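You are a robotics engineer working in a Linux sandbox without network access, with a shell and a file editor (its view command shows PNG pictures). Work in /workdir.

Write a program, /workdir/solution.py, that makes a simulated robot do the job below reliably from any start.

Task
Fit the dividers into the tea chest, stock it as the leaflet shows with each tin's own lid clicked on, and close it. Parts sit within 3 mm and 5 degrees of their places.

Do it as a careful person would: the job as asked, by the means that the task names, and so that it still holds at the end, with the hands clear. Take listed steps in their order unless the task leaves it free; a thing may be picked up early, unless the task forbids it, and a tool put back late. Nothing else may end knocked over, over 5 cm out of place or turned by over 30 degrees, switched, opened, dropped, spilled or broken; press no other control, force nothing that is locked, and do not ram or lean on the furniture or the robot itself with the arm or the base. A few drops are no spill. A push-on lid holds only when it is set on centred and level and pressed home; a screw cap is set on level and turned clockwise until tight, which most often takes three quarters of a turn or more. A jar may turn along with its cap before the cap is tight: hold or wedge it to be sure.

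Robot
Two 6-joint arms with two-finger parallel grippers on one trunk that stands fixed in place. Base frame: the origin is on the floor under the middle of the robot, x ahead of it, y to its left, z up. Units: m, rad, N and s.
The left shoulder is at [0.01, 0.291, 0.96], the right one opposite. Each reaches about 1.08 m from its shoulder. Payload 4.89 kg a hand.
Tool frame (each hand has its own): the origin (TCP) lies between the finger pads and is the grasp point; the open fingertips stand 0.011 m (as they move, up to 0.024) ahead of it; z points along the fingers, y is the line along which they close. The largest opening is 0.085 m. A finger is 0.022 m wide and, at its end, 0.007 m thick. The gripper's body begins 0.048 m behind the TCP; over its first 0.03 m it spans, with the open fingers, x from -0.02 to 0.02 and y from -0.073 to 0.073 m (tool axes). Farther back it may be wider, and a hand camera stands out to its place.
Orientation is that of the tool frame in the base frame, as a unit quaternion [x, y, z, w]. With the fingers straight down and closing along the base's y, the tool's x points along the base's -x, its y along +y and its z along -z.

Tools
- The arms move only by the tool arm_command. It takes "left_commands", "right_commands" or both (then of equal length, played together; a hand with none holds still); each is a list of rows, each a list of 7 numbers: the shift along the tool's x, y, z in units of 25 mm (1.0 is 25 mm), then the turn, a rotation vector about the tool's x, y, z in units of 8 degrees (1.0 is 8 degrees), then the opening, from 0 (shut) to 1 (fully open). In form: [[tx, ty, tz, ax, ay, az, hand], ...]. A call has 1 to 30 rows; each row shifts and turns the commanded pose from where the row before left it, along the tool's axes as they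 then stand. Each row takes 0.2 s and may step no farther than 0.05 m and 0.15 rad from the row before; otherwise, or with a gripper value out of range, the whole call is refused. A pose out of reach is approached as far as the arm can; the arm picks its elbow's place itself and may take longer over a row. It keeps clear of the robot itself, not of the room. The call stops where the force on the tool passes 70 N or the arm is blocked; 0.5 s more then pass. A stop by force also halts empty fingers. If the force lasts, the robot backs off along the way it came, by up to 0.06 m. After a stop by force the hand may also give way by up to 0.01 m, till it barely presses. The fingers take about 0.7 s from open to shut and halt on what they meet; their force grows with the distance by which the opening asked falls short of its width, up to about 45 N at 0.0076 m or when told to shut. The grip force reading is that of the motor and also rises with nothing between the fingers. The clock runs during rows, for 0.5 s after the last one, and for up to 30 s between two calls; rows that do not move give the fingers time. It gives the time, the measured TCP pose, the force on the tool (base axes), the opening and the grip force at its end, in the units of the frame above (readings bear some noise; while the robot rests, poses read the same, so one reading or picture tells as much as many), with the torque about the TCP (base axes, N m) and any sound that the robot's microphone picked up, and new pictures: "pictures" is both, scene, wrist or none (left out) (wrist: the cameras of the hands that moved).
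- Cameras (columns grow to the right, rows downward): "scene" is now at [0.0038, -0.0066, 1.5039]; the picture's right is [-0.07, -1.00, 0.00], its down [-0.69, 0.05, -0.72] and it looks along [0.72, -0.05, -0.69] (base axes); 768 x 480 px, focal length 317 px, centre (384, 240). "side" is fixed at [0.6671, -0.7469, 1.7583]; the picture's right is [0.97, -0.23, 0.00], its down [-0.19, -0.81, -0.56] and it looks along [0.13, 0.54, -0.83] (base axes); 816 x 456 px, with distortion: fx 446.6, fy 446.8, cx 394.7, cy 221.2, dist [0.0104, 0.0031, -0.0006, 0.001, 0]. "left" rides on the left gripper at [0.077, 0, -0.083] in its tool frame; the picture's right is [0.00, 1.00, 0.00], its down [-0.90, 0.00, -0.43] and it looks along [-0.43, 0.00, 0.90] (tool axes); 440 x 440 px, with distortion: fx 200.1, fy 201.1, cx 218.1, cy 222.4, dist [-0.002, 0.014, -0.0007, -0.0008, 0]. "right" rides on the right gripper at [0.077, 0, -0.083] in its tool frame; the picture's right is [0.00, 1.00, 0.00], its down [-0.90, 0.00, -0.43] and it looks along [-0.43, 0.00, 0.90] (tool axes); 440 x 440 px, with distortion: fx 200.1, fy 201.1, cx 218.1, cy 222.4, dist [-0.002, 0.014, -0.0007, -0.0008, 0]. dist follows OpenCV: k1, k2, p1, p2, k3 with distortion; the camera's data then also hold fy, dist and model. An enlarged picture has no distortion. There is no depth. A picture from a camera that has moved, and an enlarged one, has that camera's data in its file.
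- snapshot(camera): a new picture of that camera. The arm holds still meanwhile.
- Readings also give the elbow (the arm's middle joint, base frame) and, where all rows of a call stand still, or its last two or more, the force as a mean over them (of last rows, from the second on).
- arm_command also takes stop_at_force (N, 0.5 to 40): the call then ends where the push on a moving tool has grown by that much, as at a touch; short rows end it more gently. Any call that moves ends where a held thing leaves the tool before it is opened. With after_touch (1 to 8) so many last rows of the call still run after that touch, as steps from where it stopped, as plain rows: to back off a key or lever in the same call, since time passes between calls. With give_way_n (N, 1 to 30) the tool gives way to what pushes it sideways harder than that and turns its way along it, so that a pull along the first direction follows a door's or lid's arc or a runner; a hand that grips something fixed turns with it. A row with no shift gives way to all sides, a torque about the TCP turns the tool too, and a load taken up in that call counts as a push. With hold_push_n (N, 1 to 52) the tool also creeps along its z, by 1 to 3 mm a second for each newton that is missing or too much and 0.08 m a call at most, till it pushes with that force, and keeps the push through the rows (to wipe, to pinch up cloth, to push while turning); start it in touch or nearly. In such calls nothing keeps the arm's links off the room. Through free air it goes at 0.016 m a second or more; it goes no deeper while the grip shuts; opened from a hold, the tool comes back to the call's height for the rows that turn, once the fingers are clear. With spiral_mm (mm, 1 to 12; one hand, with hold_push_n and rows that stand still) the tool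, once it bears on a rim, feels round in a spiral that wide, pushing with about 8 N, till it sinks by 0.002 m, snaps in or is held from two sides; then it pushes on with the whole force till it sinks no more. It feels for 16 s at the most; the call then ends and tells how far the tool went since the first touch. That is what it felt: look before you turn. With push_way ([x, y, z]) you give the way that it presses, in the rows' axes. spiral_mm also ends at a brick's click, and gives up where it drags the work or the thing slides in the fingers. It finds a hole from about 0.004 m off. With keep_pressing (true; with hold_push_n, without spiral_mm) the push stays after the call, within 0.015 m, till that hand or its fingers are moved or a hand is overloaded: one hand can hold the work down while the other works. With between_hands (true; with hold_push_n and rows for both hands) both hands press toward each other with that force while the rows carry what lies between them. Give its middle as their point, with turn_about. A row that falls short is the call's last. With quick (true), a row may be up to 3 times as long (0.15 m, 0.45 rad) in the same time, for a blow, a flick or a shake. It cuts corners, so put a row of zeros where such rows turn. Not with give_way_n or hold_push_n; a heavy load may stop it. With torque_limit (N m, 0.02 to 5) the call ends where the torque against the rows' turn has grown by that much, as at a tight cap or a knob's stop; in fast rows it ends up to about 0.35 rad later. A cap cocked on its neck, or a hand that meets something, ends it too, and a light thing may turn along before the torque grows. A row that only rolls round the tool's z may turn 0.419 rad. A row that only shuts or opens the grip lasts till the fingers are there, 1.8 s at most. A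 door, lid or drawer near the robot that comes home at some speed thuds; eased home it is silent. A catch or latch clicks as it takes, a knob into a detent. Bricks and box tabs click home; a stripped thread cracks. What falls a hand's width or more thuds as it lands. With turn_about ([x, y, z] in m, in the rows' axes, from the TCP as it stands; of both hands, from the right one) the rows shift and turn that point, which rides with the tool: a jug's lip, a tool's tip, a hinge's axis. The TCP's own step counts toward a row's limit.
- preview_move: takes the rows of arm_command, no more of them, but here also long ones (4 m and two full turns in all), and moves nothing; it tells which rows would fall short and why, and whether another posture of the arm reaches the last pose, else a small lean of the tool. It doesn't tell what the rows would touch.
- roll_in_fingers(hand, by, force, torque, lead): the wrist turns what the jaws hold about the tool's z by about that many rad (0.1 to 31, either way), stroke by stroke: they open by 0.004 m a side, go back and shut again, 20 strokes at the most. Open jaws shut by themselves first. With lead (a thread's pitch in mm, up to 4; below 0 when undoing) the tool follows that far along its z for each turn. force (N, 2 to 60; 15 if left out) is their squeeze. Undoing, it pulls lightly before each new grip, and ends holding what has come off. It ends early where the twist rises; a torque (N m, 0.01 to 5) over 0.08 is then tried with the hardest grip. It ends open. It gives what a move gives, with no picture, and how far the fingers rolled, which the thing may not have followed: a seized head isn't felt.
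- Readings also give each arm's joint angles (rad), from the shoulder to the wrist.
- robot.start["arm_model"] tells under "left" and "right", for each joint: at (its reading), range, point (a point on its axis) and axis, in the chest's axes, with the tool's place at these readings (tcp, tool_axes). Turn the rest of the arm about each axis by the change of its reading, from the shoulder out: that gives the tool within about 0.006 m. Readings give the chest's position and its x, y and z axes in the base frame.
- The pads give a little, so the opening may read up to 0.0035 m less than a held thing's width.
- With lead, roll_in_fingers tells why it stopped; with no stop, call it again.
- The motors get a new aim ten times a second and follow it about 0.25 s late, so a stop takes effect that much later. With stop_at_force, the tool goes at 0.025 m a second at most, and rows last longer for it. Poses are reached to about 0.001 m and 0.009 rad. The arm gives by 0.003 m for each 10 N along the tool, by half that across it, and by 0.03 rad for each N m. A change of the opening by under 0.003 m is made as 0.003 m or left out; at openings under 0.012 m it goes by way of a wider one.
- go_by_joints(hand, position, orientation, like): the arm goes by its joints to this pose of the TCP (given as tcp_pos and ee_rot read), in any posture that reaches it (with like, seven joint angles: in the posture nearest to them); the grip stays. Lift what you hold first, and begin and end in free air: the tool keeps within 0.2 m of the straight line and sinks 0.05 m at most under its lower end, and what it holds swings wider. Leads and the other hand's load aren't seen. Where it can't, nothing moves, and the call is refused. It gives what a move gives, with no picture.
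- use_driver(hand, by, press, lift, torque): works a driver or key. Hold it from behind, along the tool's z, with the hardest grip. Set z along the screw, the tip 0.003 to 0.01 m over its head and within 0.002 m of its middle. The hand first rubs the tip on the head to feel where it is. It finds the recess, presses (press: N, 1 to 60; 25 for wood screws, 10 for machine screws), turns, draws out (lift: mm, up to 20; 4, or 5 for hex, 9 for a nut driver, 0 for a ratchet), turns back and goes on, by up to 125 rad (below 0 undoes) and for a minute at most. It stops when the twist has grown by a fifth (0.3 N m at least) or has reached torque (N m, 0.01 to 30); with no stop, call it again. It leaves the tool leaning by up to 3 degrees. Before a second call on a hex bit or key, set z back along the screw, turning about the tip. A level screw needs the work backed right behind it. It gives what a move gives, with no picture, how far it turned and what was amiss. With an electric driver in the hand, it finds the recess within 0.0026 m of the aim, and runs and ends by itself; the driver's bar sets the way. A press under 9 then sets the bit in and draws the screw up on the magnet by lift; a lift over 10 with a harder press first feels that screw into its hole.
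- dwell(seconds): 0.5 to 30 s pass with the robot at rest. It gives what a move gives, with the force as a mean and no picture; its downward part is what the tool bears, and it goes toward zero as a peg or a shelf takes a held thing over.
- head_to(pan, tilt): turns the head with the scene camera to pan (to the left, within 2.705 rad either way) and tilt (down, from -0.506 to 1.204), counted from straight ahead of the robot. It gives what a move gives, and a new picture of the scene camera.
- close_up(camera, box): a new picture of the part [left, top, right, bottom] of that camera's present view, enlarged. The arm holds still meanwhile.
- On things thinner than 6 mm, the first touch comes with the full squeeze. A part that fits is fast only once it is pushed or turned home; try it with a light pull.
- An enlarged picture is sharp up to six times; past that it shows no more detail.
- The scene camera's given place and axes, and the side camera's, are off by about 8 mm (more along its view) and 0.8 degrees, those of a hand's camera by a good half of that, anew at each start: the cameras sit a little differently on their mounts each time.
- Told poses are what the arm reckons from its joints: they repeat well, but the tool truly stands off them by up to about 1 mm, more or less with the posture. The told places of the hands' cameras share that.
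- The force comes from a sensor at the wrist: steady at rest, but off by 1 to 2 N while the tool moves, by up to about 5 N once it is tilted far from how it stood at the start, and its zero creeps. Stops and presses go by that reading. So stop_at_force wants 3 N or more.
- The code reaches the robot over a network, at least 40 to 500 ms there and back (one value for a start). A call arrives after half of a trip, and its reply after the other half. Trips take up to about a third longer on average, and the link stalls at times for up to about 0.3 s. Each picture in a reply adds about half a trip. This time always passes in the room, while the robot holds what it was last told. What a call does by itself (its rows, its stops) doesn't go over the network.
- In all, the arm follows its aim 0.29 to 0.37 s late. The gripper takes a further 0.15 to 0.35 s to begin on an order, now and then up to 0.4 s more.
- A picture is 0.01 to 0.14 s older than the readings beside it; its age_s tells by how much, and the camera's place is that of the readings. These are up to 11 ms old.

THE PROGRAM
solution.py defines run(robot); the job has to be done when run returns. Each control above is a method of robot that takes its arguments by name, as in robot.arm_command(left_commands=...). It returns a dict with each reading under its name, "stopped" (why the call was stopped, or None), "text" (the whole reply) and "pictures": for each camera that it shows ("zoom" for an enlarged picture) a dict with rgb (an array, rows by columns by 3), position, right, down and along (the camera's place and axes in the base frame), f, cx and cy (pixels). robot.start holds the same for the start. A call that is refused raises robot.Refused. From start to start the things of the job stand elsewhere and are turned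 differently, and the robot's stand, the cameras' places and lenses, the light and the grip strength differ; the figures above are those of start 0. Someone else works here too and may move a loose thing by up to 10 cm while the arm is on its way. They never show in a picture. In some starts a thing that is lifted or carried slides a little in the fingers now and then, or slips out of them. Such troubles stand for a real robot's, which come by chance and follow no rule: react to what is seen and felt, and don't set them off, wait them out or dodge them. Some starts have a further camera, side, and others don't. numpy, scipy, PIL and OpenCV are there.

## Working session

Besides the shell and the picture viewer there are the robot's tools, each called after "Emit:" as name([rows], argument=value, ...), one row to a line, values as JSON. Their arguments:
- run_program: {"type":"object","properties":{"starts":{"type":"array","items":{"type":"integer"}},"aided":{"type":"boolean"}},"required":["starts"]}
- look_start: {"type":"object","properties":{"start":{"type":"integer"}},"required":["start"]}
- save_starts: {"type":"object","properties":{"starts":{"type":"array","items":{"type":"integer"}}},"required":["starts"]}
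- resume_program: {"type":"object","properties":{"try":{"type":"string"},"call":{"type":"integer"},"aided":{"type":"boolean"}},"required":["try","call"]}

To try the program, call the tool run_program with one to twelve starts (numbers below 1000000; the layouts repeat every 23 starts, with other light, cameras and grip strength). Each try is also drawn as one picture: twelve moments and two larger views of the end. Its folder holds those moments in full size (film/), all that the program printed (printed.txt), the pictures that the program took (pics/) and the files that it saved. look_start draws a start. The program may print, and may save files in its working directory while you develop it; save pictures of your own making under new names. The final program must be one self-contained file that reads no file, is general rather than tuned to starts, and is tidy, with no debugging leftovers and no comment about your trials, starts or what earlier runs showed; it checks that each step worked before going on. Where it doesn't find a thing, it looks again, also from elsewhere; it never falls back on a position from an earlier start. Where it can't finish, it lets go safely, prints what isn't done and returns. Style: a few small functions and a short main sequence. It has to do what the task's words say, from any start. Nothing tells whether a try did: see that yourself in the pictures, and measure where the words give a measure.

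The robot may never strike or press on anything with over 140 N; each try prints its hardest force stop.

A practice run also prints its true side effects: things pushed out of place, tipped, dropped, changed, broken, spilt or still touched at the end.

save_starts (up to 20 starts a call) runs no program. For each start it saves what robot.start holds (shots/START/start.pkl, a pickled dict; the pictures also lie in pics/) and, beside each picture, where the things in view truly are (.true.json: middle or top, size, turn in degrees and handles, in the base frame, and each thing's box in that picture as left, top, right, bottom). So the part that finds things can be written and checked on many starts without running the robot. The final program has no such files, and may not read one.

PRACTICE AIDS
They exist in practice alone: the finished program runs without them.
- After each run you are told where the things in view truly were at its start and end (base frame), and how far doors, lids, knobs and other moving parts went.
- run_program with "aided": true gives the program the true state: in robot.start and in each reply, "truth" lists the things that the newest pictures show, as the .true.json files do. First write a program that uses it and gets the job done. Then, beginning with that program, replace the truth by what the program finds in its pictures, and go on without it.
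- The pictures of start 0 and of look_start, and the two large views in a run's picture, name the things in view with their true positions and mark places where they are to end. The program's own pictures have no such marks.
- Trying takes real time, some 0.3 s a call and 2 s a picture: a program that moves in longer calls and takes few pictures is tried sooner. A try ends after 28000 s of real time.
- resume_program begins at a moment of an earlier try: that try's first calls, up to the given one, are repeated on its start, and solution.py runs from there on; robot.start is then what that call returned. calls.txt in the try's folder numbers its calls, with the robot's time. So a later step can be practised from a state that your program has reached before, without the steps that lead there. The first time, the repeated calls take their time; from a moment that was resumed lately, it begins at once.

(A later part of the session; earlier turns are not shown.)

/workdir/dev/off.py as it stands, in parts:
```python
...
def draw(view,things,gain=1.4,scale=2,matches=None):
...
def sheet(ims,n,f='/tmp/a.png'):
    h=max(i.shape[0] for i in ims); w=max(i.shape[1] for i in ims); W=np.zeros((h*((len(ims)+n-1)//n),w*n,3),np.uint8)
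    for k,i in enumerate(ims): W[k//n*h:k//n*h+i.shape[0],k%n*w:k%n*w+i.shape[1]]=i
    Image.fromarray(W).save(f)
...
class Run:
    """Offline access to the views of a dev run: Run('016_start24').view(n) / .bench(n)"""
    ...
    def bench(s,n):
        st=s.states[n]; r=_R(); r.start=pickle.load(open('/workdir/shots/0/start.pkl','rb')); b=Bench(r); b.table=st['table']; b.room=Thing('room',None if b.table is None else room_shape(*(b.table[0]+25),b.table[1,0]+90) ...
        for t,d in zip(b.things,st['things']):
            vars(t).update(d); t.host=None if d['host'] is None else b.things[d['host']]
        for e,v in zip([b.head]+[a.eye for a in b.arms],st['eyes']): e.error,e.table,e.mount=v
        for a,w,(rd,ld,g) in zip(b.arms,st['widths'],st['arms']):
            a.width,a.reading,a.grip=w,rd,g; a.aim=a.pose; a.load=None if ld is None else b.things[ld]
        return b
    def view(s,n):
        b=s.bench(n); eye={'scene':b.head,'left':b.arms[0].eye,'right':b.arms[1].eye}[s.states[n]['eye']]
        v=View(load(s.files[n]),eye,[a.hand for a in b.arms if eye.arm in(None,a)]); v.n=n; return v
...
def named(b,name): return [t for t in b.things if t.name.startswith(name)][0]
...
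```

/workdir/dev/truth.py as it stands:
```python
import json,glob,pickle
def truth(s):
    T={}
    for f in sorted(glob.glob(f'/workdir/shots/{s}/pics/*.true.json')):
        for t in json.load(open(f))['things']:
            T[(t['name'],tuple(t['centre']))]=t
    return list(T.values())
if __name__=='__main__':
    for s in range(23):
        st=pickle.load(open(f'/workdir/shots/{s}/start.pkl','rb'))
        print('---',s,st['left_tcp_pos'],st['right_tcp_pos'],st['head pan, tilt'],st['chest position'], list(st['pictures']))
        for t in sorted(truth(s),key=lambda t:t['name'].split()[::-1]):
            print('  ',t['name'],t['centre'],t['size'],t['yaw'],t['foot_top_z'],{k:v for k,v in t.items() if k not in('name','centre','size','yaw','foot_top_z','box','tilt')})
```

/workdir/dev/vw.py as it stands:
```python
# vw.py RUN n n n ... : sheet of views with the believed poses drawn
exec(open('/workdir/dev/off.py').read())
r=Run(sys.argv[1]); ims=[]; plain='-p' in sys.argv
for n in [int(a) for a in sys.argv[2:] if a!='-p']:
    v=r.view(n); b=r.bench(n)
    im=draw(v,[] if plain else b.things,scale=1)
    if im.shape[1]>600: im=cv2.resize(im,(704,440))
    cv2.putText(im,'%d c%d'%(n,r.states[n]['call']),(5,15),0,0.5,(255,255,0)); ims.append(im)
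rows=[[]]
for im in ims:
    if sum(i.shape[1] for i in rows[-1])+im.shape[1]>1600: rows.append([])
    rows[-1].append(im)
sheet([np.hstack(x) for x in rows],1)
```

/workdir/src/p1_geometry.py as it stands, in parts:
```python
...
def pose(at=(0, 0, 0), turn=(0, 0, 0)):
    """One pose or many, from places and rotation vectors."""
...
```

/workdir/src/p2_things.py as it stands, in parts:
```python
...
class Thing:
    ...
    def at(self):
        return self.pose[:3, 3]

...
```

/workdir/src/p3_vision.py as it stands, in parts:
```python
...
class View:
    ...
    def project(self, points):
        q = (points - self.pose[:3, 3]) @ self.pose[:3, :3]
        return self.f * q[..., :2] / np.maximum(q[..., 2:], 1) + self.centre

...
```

```bash
cd /workdir && dev/lg 016_start32 110 320 'take [a-z]|see .*tea chest|File|\^|~|survey|set_down [a-z]+ t|best|  _run|fit\(' | cut -c1-140; python3 dev/vw.py 016_start32 94 95 96 97 98 -p; cp /tmp/a.png /tmp/b.png;  python3 dev/vw.py 016_start34 38 40 41 43 46 -p
```

```text
110 see [40] short divider 3 [886.3 22.7 30.0 y179.3] moved 0.3 0.1 fill 0.90 edges 0.97 TRUE [886. 22. 30.] y-1.0
110 offset -> 0.3 mm 0.1 deg; in chest [57.7 0.0 -7.0 y-89.9] TRUE [886. 22. 30.] y-1.0
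110 fit blue tea tin cpu 30 pics 42
114 see [41] blue tea tin [972.3 -397.7 28.0 y54.1] moved 5.9 11.1 fill 0.67 edges 0.80 TRUE [ 972. -398. 28.] y56.0
116 feel -> short 1.0 err [0.2 0.3 0.9] 0.44
117 take -> opening 45.6 force 22.5 grip [7.3 -0.0 40.6 y130.9 t150.0]
117 lowest -> tool [906.5 156.4 77.4 y44.2 t30.0] drop 2.6 F
117 set_down TROUBLE no way for the right arm
117 recover blue tea tin cpu 33 pics 43
118 feel -> short 0.7 err [-0.1 -0.1 0.7] 0.00
122 seek blue tea tin(array([ 972.2, -397.7, 28.7]),)
128 see [43, 44, 45] blue tea tin [971.9 -395.8 26.7 y166.3 t0.6] moved 2.4 7.7 fill 0.46 edges 0.61 TRUE [ 973. -396. 28.] y55.0
128 see [43, 44, 45] blue tea tin [971.9 -395.8 26.7 y-171.1 t0.5] moved 2.5 15.4 fill 0.46 edges 0.61 TRUE [ 973. -396. 28.] y55.0
128 see [43, 44, 45] blue tea tin [971.9 -395.8 26.7 y-99.2 t0.4] moved 2.5 5.4 fill 0.45 edges 0.60 TRUE [ 973. -396. 28.] y55.0
128 see [43, 44, 45] blue tea tin [971.9 -395.8 26.7 y-80.3 t0.3] moved 2.5 13.9 fill 0.47 edges 0.60 TRUE [ 973. -396. 28.] y55.0
128 see [43, 44, 45] blue tea tin [971.9 -395.8 26.7 y-34.2 t179.6] moved 2.0 7.6 fill 0.16 edges 0.60 TRUE [ 973. -396. 28.] y55.0
128 see [43, 44, 45] blue tea tin [971.9 -395.7 26.7 y-22.5 t179.7] moved 2.0 4.5 fill 0.18 edges 0.63 TRUE [ 973. -396. 28.] y55.0
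128 seek -> [971.9 -395.8 26.7 y-80.3 t0.3]TRUE [ 973. -396. 28.] y55.0
131 see [46] blue tea tin [971.7 -396.8 26.7 y-80.3 t0.3] moved 0.9 0.0 fill 0.47 edges 0.76 TRUE [ 973. -396. 28.] y55.0
133 feel -> short 0.6 err [0.5 0.3 0. ] 0.42
134 take -> opening 45.6 force 22.6 grip [-4.3 0.0 22.5 y119.6 t170.0]
134 lowest -> tool [740.1 -139.7 50.9 y-120.0 t10.0] drop 0.0 final False
135 lowest -> tool [740.1 -139.7 50.9 y-120.0 t10.0] drop 0.0 final False
136 STOP r8 touch [0.2, 0.0, -0.6] [0.8, -0.1, 1.0]
136 feel -> short 1.6 err [0.6 0.4 1.4] 0.53
138 set_down -> [740.7 -139.7 27.8 y-60.3 t0.4]
142 see [47] blue tea tin [741.7 -138.5 27.8 y-69.5 t0.4] moved 1.6 9.2 fill 0.52 edges 0.74 TRUE [ 741. -139. 28.] y75.0
144 feel -> short 0.5 err [ 0.4 -0.1 -0.2] 0.10
145 take -> opening 46.0 force 22.9 grip [-6.6 -0.0 35.4 y-120.0 t180.0]
145 lowest -> tool [911.8 161.6 74.8 y44.2] drop 3.4 F
149 see [49, 50] blue tea tin [918.0 166.9 116.6 y-15.7 t1.1] moved 0.7 1.0 fill 0.68 edges 0.83 TRUE [917. 166. 117.] y114.0
149 grip change [0. 0. 0.] turn 0.0
149 lowest -> tool [911.9 161.9 74.8 y44.2] drop 3.4 F
151 feel -> short 1.2 err [ 0.9 0.1 -0.8] 0.18
153 set_down -> [917.6 166.6 33.9 y-15.7 t0.1]
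155 see [52] blue tea tin [918.4 166.3 36.0 y-5.4] moved 0.5 10.7 fill 0.31 edges 0.85 TRUE [918. 166. 36.] y114.0
155 offset -> 0.5 mm 4.3 deg; in chest [-86.5 28.8 -1.0 y85.7] TRUE [918. 166. 36.] y114.0
155 fit green tea tin cpu 46 pics 54
158 see [53] green tea tin [736.5 74.5 28.0 y49.5] moved 1.0 9.6 fill 0.56 edges 0.73 TRUE [735. 74. 28.] y132.0
160 feel -> short 1.4 err [ 1.3 -0.2 0.4] 0.17
161 take -> opening 45.6 force 22.1 grip [3.3 -0.0 38.4 y-180.0 t160.0]
161 lowest -> tool [721.3 65.0 65.2 y30.0 t20.0] drop 0.0 final False
162 lowest -> tool [721.3 65.0 65.2 y30.0 t20.0] drop 0.0 final False
163 feel -> short 2.5 err [1.1 0. 2.2] 0.28
165 set_down -> [731.0 70.1 27.7 y30.3 t0.1]
168 see [54] green tea tin [731.5 70.3 27.7 y23.0 t0.1] moved 0.5 7.2 fill 0.59 edges 0.75 TRUE [730. 69. 28.] y128.0
170 feel -> short 0.6 err [ 0.2 -0.2 0.5] 0.12
171 take -> opening 45.6 force 22.7 grip [2.5 0.0 38.7 y-180.0 t160.0]
171 lowest -> tool [907.2 1.4 77.3 y-46.1 t20.0] drop 4.1 F
172 STOP r5 the held thing left the tool; the commanded pose is now the measu [-0.3, 1.1, -1.7] [1.0, 0.2, -0.6]
172 set_down TROUBLE the green tea tin slipped out
172 recover green tea tin cpu 53 pics 56
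176 seek green tea tin(array([737.7, 70.8, 80.8]),)
182 see [56, 57, 58] green tea tin [738.3 47.4 26.5 y-70.5 t0.2] moved 3.2 6.2 fill 0.43 edges 0.61 TRUE [737. 47. 28.] y120.0
182 see [56, 57, 58] green tea tin [738.3 47.4 26.5 y-69.1 t0.2] moved 3.2 7.7 fill 0.43 edges 0.61 TRUE [737. 47. 28.] y120.0
182 see [56, 57, 58] green tea tin [738.3 47.4 26.5 y-99.8 t0.2] moved 2.1 6.1 fill 0.43 edges 0.61 TRUE [737. 47. 28.] y120.0
182 see [56, 57, 58] green tea tin [738.3 47.3 26.5 y-94.3 t0.3] moved 2.1 11.6 fill 0.42 edges 0.60 TRUE [737. 47. 28.] y120.0
182 see [56, 57, 58] green tea tin [738.4 47.4 26.5 y-2.4 t179.7] moved 2.8 11.3 fill 0.03 edges 0.60 TRUE [737. 47. 28.] y120.0
182 see [56, 57, 58] green tea tin [738.4 47.4 26.6 y-23.2 t179.7] moved 2.8 10.7 fill 0.03 edges 0.61 TRUE [737. 47. 28.] y120.0
182 seek -> [738.3 47.4 26.5 y-99.8 t0.2]TRUE [737. 47. 28.] y120.0
185 see [59] green tea tin [739.2 46.5 26.5 y-100.2 t0.2] moved 1.2 0.4 fill 0.61 edges 0.76 TRUE [737. 47. 28.] y120.0
187 feel -> short 0.7 err [0.1 0.5 0.4] 0.38
188 take -> opening 45.1 force 22.3 grip [2.2 -0.0 38.9 y-104.1 t160.0]
188 lowest -> tool [907.0 1.6 77.3 y-46.1 t20.0] drop 4.0 F
192 see [61, 62] green tea tin [914.0 -5.5 119.6 y-121.1 t0.4] moved 1.3 0.4 fill 0.75 edges 0.68 TRUE [913. -5. 120.] y99.0
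192 grip change [0. 0. 0.] turn -0.0
192 lowest -> tool [906.2 1.3 77.3 y-46.1 t20.0] drop 4.0 F
194 feel -> short 1.0 err [-0.2 0.5 0.8] 0.10
196 set_down -> [913.8 -6.3 35.8 y-121.1]
198 see [64] green tea tin [912.5 -5.2 36.0 y-134.3] moved 2.1 13.2 fill 0.33 edges 0.95 TRUE [912. -6. 36.] y100.0
198 offset -> 2.1 mm 1.8 deg; in chest [84.9 26.8 -1.0 y-43.2] TRUE [912. -6. 36.] y100.0
198 fit red tea tin cpu 63 pics 66
201 see [65] red tea tin [842.5 -157.7 28.0 y-164.0] moved 2.7 10.6 fill 0.63 edges 0.79 TRUE [ 842. -158. 28.] y105.0
203 feel -> short 1.0 err [-0.4 0.5 0.8] 0.17
204 take -> opening 45.1 force 21.9 grip [9.5 0.0 39.2 y-46.8 t160.0]
204 lowest -> tool [911.7 107.3 77.8 y14.0 t20.0] drop 1.7 F
208 see [67, 68] red tea tin [916.8 109.8 119.1 y-121.2 t0.7] moved 0.8 0.8 fill 0.73 edges 0.72 TRUE [915. 109. 119.] y163.0
208 grip change [0. 0. 0.] turn -0.0
208 lowest -> tool [912.1 107.2 77.8 y13.9 t20.0] drop 1.7 F
210 feel -> short 1.3 err [-0.5 0.5 1. ] 0.28
212 set_down -> [916.0 109.0 35.8 y-121.2 t0.3]
214 see [70] red tea tin [915.7 109.3 36.0 y-112.2] moved 1.2 8.8 fill 0.46 edges 0.89 TRUE [915. 109. 36.] y161.0
214 offset -> 1.2 mm 6.2 deg; in chest [-29.6 27.4 -1.0 y-21.2] TRUE [915. 109. 36.] y161.0
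214 fit yellow tea tin cpu 66 pics 72
218 see [71] yellow tea tin [766.0 -386.3 28.0 y-53.8] moved 5.3 11.0 fill 0.62 edges 0.77 TRUE [ 767. -387. 28.] y-90.0
220 feel -> short 0.4 err [-0.4 0. -0.2] 0.49
221 take -> opening 45.1 force 22.5 grip [2.2 -0.0 38.2 y-118.5 t160.0]
221 lowest -> tool [907.6 43.3 77.3 y43.9 t20.0] drop 4.6 F
225 see [73, 74] yellow tea tin [916.1 54.0 117.5 y-16.0 t0.7] moved 3.7 0.9 fill 0.79 edges 0.62 TRUE [913. 53. 119.] y-37.0
225 grip change [-3.1 -0. 2. ] turn 0.9
225 lowest -> tool [899.3 51.0 80.1 y-1.0 t20.9] drop 6.9 F
229 see [76, 77] yellow tea tin [911.2 51.3 120.3 y-61.0 t8.8] moved 4.0 8.6 fill 0.59 edges 0.42 TRUE [911. 52. 119.] y-81.0
229 grip change [ 1.9 -0. -3.6] turn 8.6
229 lowest -> tool [897.3 51.0 79.7 y-1.0 t29.5] drop 11.3 F
231 feel -> short 0.7 err [ 0.4 -0.4 0.3] 0.49
233 set_down -> [914.8 50.6 35.6 y-60.6 t0.3]
235 see [79] yellow tea tin [917.4 51.9 36.0 y-70.1] moved 3.3 9.2 fill 0.56 edges 0.96 TRUE [918. 52. 36.] y-79.0
235 offset -> 3.3 mm 5.8 deg; in chest [27.2 31.2 -1.0 y20.8] TRUE [918. 52. 36.] y-79.0
235 fit blue tin lid cpu 70 pics 81
238 see [80] blue tin lid [919.1 -115.2 5.5 y110.4] moved 2.7 17.3 fill 0.89 edges 0.45 
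240 feel -> short 0.5 err [ 0.2 -0. 0.5] 0.30
241 take -> opening 52.0 force 21.8 grip [8.1 0.0 19.5 y101.6 t140.0]
241 lowest -> tool [911.8 161.0 93.3 y44.1 t40.0] drop 10.7 F
245 see [82, 83] blue tin lid [914.5 164.6 95.6 y119.2 t2.1] moved 2.1 2.0 fill 0.86 edges 0.71 
245 grip change [ 0.9 0. -1.9] turn 2.0
245 lowest -> tool [913.3 160.9 92.9 y43.8 t42.0] drop 11.4 F
247 feel -> short 0.7 err [-0.4 0.5 0.3] 0.39
249 set_down -> [916.5 164.9 62.1 y119.2]
251 see [85] blue tin lid [917.1 165.6 62.5 y135.5] moved 1.8 16.8 fill 0.89 edges 0.53 
251 offset -> 1.8 mm 1.8 deg; in chest [-88.1 28.7 25.5 y-133.2] 
254 feel -> short 1.2 err [-1. 0.4 0.5] 0.19
255 heard: snap
257 press -> height 62.5 for 68.0 snaps 1
257 fit green tin lid cpu 72 pics 87
260 see [86] green tin lid [1033.4 -236.0 5.5 y-70.0] moved 3.7 18.5 fill 0.83 edges 0.43 TRUE [1034. -237. 5.] y45.0
262 feel -> short 0.7 err [0.2 0.1 0.7] 0.36
263 take -> opening 50.8 force 22.3 grip [7.3 -0.0 19.0 y-63.4 t150.0]
263 lowest -> tool [910.4 -11.0 95.3 y43.7 t30.0] drop 12.7 F
267 see [88, 89] green tin lid [915.0 -6.8 94.8 y-76.3 t0.6] moved 2.1 0.5 fill 0.74 edges 0.58 TRUE [913. -8. 96.] y54.0
267 grip change [-1.2 -0. 1.7] turn 0.5
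267 lowest -> tool [909.0 -10.9 98.5 y44.1 t30.5] drop 15.0 F
269 feel -> short 1.1 err [ 0.9 0.2 -0.6] 0.27
271 set_down -> [913.7 -7.1 60.8 y-76.1 t0.2]
273 see [91] green tin lid [912.7 -7.2 62.5 y-88.0] moved 0.4 12.1 fill 0.90 edges 0.65 TRUE [913. -7. 63.] y57.0
273 offset -> 0.4 mm 2.9 deg; in chest [86.3 27.9 25.5 y2.9] TRUE [913. -7. 63.] y57.0
276 STOP r8 touch [0.0, 0.4, -0.5] [0.5, -0.3, 1.5]
276 feel -> short 2.0 err [0.7 0.1 1.8] 0.40
277 heard: snap
279 press -> height 64.3 for 68.0 snaps 2
279 fit red tin lid cpu 73 pics 93
282 see [92] red tin lid [940.1 -286.2 5.5 y175.6] moved 0.2 0.0 fill -0.98 edges 0.01 TRUE [ 867. -313. 5.] y157.0
284 see [93, 94] red tin lid [944.0 -288.7 5.5 y175.5] moved 4.9 0.1 fill -0.93 edges 0.01 TRUE [ 867. -313. 5.] y157.0
284 see [93, 94] red tin lid [867.2 -312.8 5.5 y-123.1] moved 0.8 16.2 fill 0.90 edges 0.36 TRUE [ 867. -313. 5.] y157.0
284 see [93, 94] red tin lid [867.5 -312.6 5.5 y-125.0] moved 1.1 14.3 fill 0.88 edges 0.35 TRUE [ 867. -313. 5.] y157.0
284 see [93, 94] red tin lid [867.3 -312.7 5.5 y116.5] moved 0.8 16.1 fill 0.90 edges 0.36 TRUE [ 867. -313. 5.] y157.0
284 see [93, 94] red tin lid [867.3 -312.7 5.5 y116.5] moved 0.8 16.0 fill 0.90 edges 0.36 TRUE [ 867. -313. 5.] y157.0
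286 see [95] red tin lid [866.7 -311.7 5.5 y161.3] moved 1.2 15.2 fill 0.89 edges 0.47 TRUE [ 867. -313. 5.] y157.0
288 feel -> short 0.9 err [-0.3 0.5 -0.7] 0.36
289 take -> opening 50.8 force 22.2 grip [6.5 0.0 18.2 y33.7 t150.0]
289 lowest -> tool [911.8 106.2 89.3 y29.1 t30.0] drop 7.8 F
293 see [97, 98] red tin lid [919.0 109.8 91.1 y179.1 t0.8] moved 5.7 0.8 fill 0.84 edges 0.60 TRUE [913. 108. 94.] y163.0 t2
293 grip change [-2.3 -0. 5.3] turn 0.8
293 lowest -> tool [908.2 103.7 87.2 y29.1 t30.8] drop 2.4 F
295 feel -> short 1.8 err [ 0.3 -0.1 1.8] 0.16
297 set_down -> [915.8 107.7 62.5 y179.0 t0.1]
299 see [100] red tin lid [915.2 109.1 62.5 y179.5] moved 1.1 0.2 fill 1.00 edges 0.32 TRUE [909. 105. 66.] y162.0 t16
299 offset TROUBLE the red tin lid is not in its place
299 recover red tin lid cpu 78 pics 102
303 seek red tin lid(array([915.5, 108. , 62.5]),)
309 see [102, 103, 104] red tin lid [889.0 108.1 49.7 y83.9 t89.5] moved 3.6 5.2 fill 0.43 edges 0.34 TRUE [909. 105. 66.] y162.0 t16
309 see [102, 103, 104] red tin lid [884.0 110.5 53.2 y90.0 t86.8] moved 7.6 17.0 fill 0.06 edges 0.31 TRUE [909. 105. 66.] y162.0 t16
 try: r = f(*a, **k)
 raise Trouble(f'the {thing.name} could not be fitted')
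<run_path>.Trouble: the red tin lid could not be fitted
```

View /tmp/b.png

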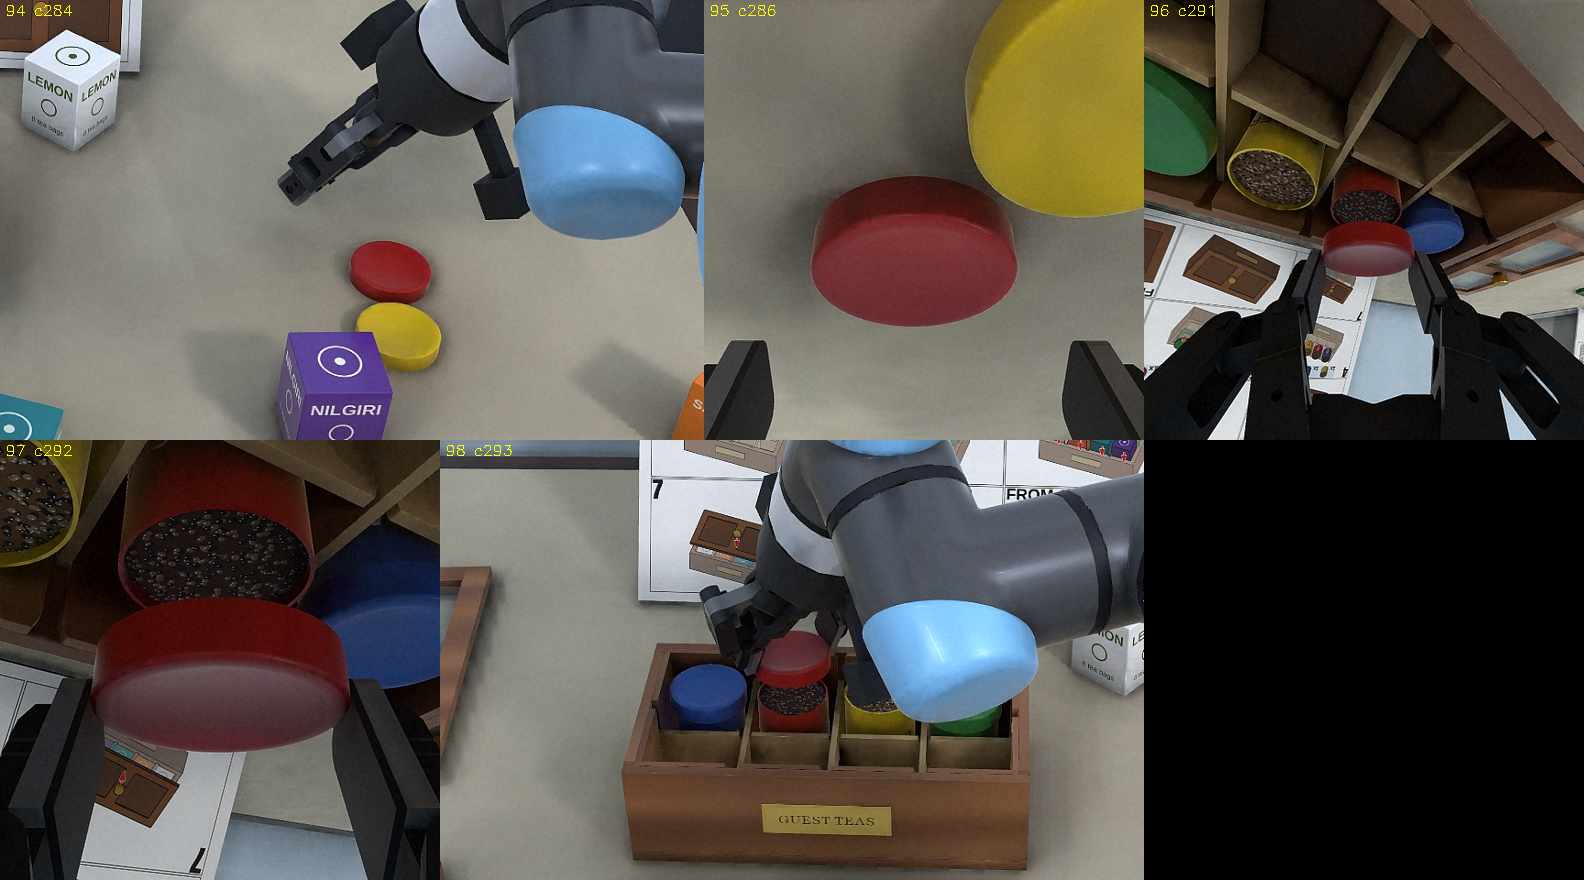

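View /tmp/a.png

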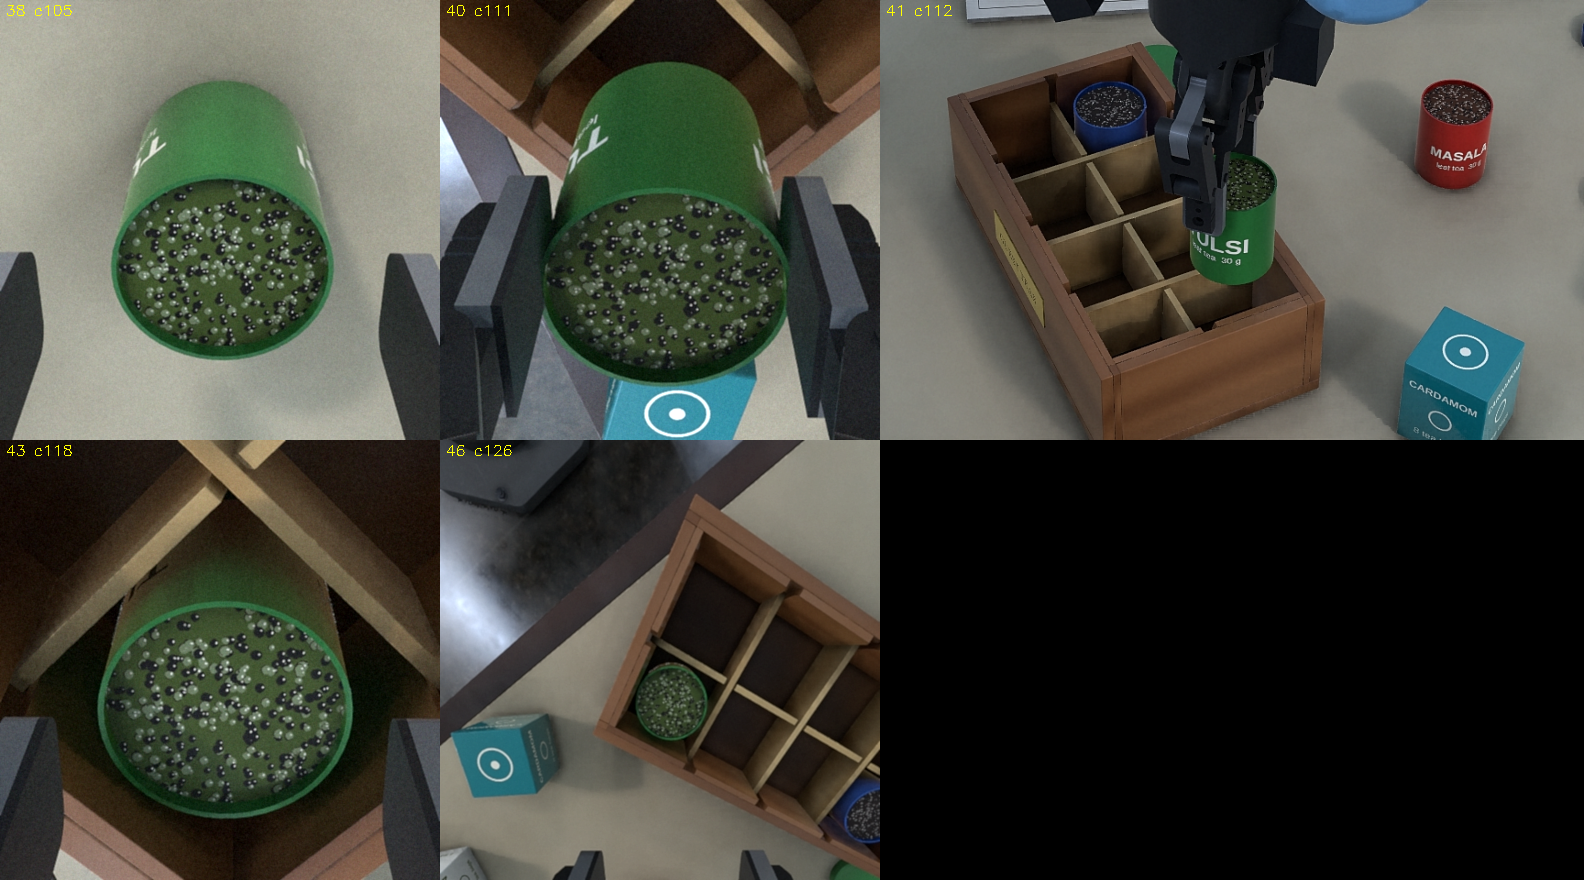

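```bash
cd /workdir && cat > /tmp/t.py <<'EOF'
exec(open('/workdir/dev/off.py').read())
ims=[]
for name,ns in (('016_start32',(97,88,82)),('016_start29',())):
    r=Run(name)
    for n in ns:
        v=r.view(n); b=r.bench(n); a=[a for a in b.arms if a.load][0]; t=a.load
        im=draw(v,[t],scale=3); c=(v.project(t.at[None])[0]*3).astype(int); ims.append(im[max(0,c[1]-290):c[1]+290,max(0,c[0]-400):c[0]+400])
v=r=Run('016_start32'); v=r.view(95); b=r.bench(95); t=named(b,'red tin'); t.pose=pose((866.7,-311.7,5.5)); im=draw(v,[t],scale=3); c=(v.project(t.at[None])[0]*3).astype(int); ims.append(im[max(0,c[1]-290):c[1]+290,max(0,c[0]-400):c[0]+400])
sheet(ims,2)
EOF
python3 /tmp/t.py
```

```text
(no output)
```

View /tmp/a.png

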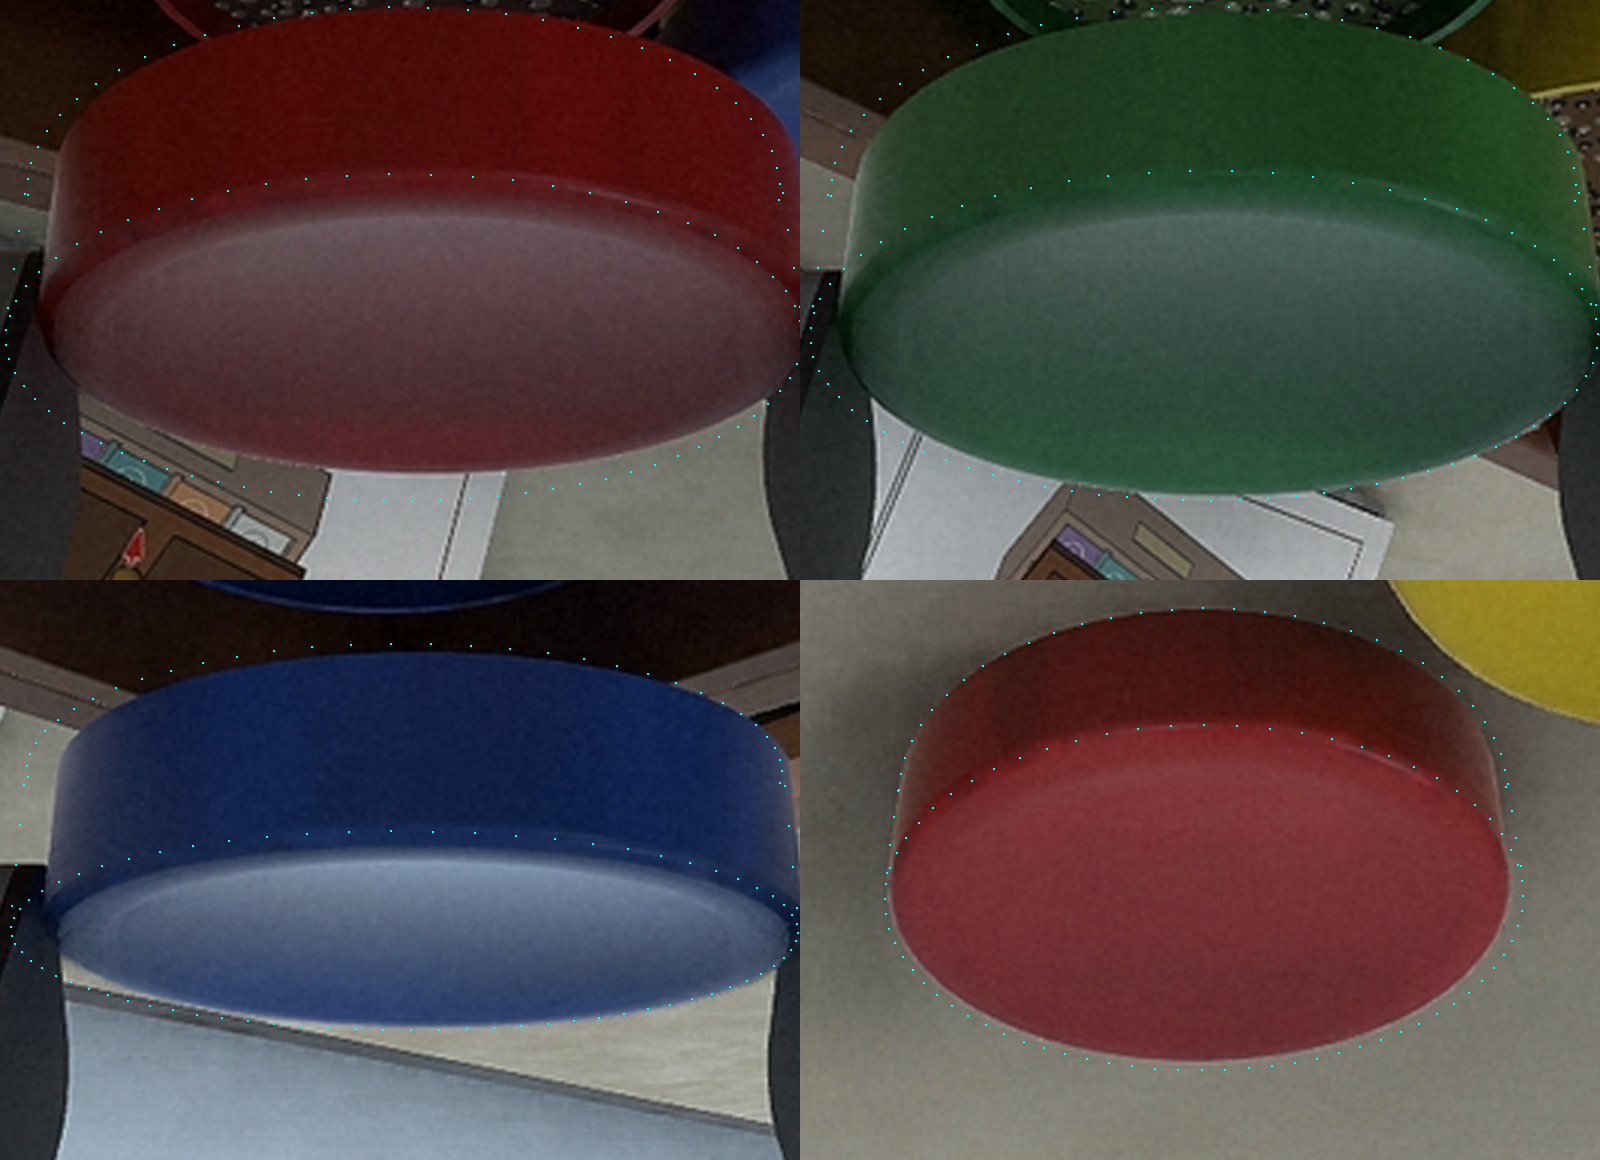

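```bash
cd /workdir && for s in 24 29; do awk '/fit .*carton/{g=1} g' runs/016_start$s/log.txt | grep -E 'see.*tea chest \[|set_down ->|offset|lowest' | awk '/see/{c=$0; next} /lowest/{l=$0; next} /set_down/{print c; print l} {print}' | sed -E 's/^ *([0-9]+) +[0-9.]+ +/\1 /; s/ +/ /g; s/moved.*TRUE//' | cut -c1-130; done; grep 'see.*carton' runs/016_start24/log.txt | tail -1 | cut -c1-60; python3 dev/vw.py 016_start24 122 123 124 -p
```

```text
291 see [93] tea chest [875.2 135.6 37.0 yaw 78.1 tilt 0.0]  [876. 135. 37.] yaw 78.0 tilt 0
293 lowest -> tool [875.7 105.9 77.0 yaw -11.9 tilt 30.0] drop 1.5 final True
297 set_down -> [897.3 101.2 37.2 yaw -101.8 tilt 0.1]
299 offset -> 2.7 mm 0.4 deg; in chest [-28.2 -26.4 1.0 yaw -179.6 tilt 0.0] TRUE [896. 102. 38.] yaw -102.0 tilt 0
308 see [99] tea chest [875.7 135.5 37.0 yaw 78.1 tilt 0.0]  [876. 135. 37.] yaw 78.0 tilt 0
310 lowest -> tool [897.0 160.6 90.3 yaw -11.9 tilt 0.0] drop 12.2 final True
314 set_down -> [910.3 158.5 38.0 yaw -11.8 tilt 0.5]
316 offset -> 2.3 mm 0.0 deg; in chest [30.4 -27.2 1.0 yaw -90.0 tilt 0.0] TRUE [909. 159. 38.] yaw -102.0 tilt 0
326 see [106, 107] tea chest [875.2 135.4 37.0 yaw 78.0 tilt 0.0]  [876. 135. 37.] yaw 78.0 tilt 0
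328 lowest -> tool [880.0 45.4 98.1 yaw -12.0 tilt 11.2] drop 15.1 final True
332 set_down -> [885.0 43.8 37.6 yaw 167.9 tilt 0.3]
336 offset -> 1.9 mm 0.1 deg; in chest [-86.5 -27.2 1.0 yaw 89.9 tilt 0.0] TRUE [884. 45. 38.] yaw -102.0 tilt 0
346 see [116, 117] tea chest [875.9 134.9 37.0 yaw 78.0 tilt 0.0]  [876. 135. 37.] yaw 78.0 tilt 0
348 lowest -> tool [910.2 216.5 96.3 yaw -12.0 tilt 0.0] drop 15.7 final True
352 set_down -> [922.6 213.8 37.0 yaw -102.0 tilt 0.3]
356 offset -> 2.4 mm 0.2 deg; in chest [86.3 -26.7 1.0 yaw -179.8 tilt 0.0] TRUE [920. 214. 38.] yaw 78.0 tilt 0
364 see [125] tea chest [875.8 135.5 37.0 yaw 78.1 tilt 0.0]  [876. 135. 37.] yaw 78.0 tilt 0
365 lowest -> tool [875.9 135.4 112.5 yaw -26.9 tilt 0.0] drop 0.0 final True
369 set_down -> [876.3 135.8 86.9 yaw 78.0 tilt 0.1]
370 offset -> 0.2 mm 0.0 deg; in chest [0.2 0.2 50.0 yaw -0.0 tilt 0.0] TRUE [876. 136. 86.] yaw -102.0 tilt 0
298 see [99] tea chest [833.2 110.6 37.0 yaw 145.9 tilt 0.0]  [834. 112. 37.] yaw 146.0 tilt 0
300 lowest -> tool [862.9 102.7 76.8 yaw 55.9 tilt 20.0] drop 3.0 final True
304 set_down -> [874.5 118.4 37.7 yaw 55.6 tilt 0.5]
306 offset -> 2.4 mm 0.0 deg; in chest [-29.9 -26.8 1.0 yaw -90.0 tilt 0.0] TRUE [873. 118. 38.] yaw -124.0 tilt 0
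314 see [105] tea chest [833.3 110.4 37.0 yaw 146.0 tilt 0.0]  [834. 112. 37.] yaw 146.0 tilt 0
316 lowest -> tool [812.8 131.9 84.9 yaw 56.0 tilt 30.0] drop 3.8 final True
320 set_down -> [825.9 150.8 38.0 yaw 56.0 tilt 0.3]
322 offset -> 2.6 mm 0.2 deg; in chest [29.1 -26.4 1.0 yaw -89.8 tilt 0.0] TRUE [824. 150. 38.] yaw -34.0 tilt 0
330 see [111] tea chest [833.4 110.6 37.0 yaw 146.0 tilt 0.0]  [834. 112. 37.] yaw 146.0 tilt 0
332 lowest -> tool [909.2 67.4 99.0 yaw 56.0 tilt 30.0] drop 16.7 final True
336 set_down -> [922.2 86.0 37.6 yaw 145.8 tilt 0.2]
338 offset -> 2.7 mm 1.0 deg; in chest [-86.4 -26.4 1.0 yaw 1.0 tilt 0.0] TRUE [920. 87. 38.] yaw 57.0 tilt 0
347 see [117] tea chest [833.1 111.0 37.0 yaw 146.0 tilt 0.0]  [834. 112. 37.] yaw 146.0 tilt 0
349 lowest -> tool [767.0 190.6 96.3 yaw -34.0 tilt 0.0] drop 16.1 final True
353 set_down -> [776.8 184.0 37.1 yaw 55.9 tilt 0.2]
355 offset -> 2.9 mm 0.2 deg; in chest [89.9 -28.7 1.0 yaw -89.8 tilt 0.0] TRUE [775. 186. 38.] yaw -34.0 tilt 0
365 see [124, 125] tea chest [833.5 111.2 37.0 yaw 145.9 tilt 0.0]  [834. 112. 37.] yaw 146.0 tilt 0
366 lowest -> tool [832.7 111.1 112.7 yaw 10.9 tilt 0.0] drop 0.0 final True
370 set_down -> [833.7 111.4 87.0 yaw -34.3 tilt 0.2]
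373 offset -> 0.7 mm 0.2 deg; in chest [-0.6 -0.3 50.0 yaw 179.8 tilt 0.0] TRUE [834. 112. 86.] yaw -34.0 tilt 0
 356  732.7      see [123] purple tea bag carton [919.7 213.
```

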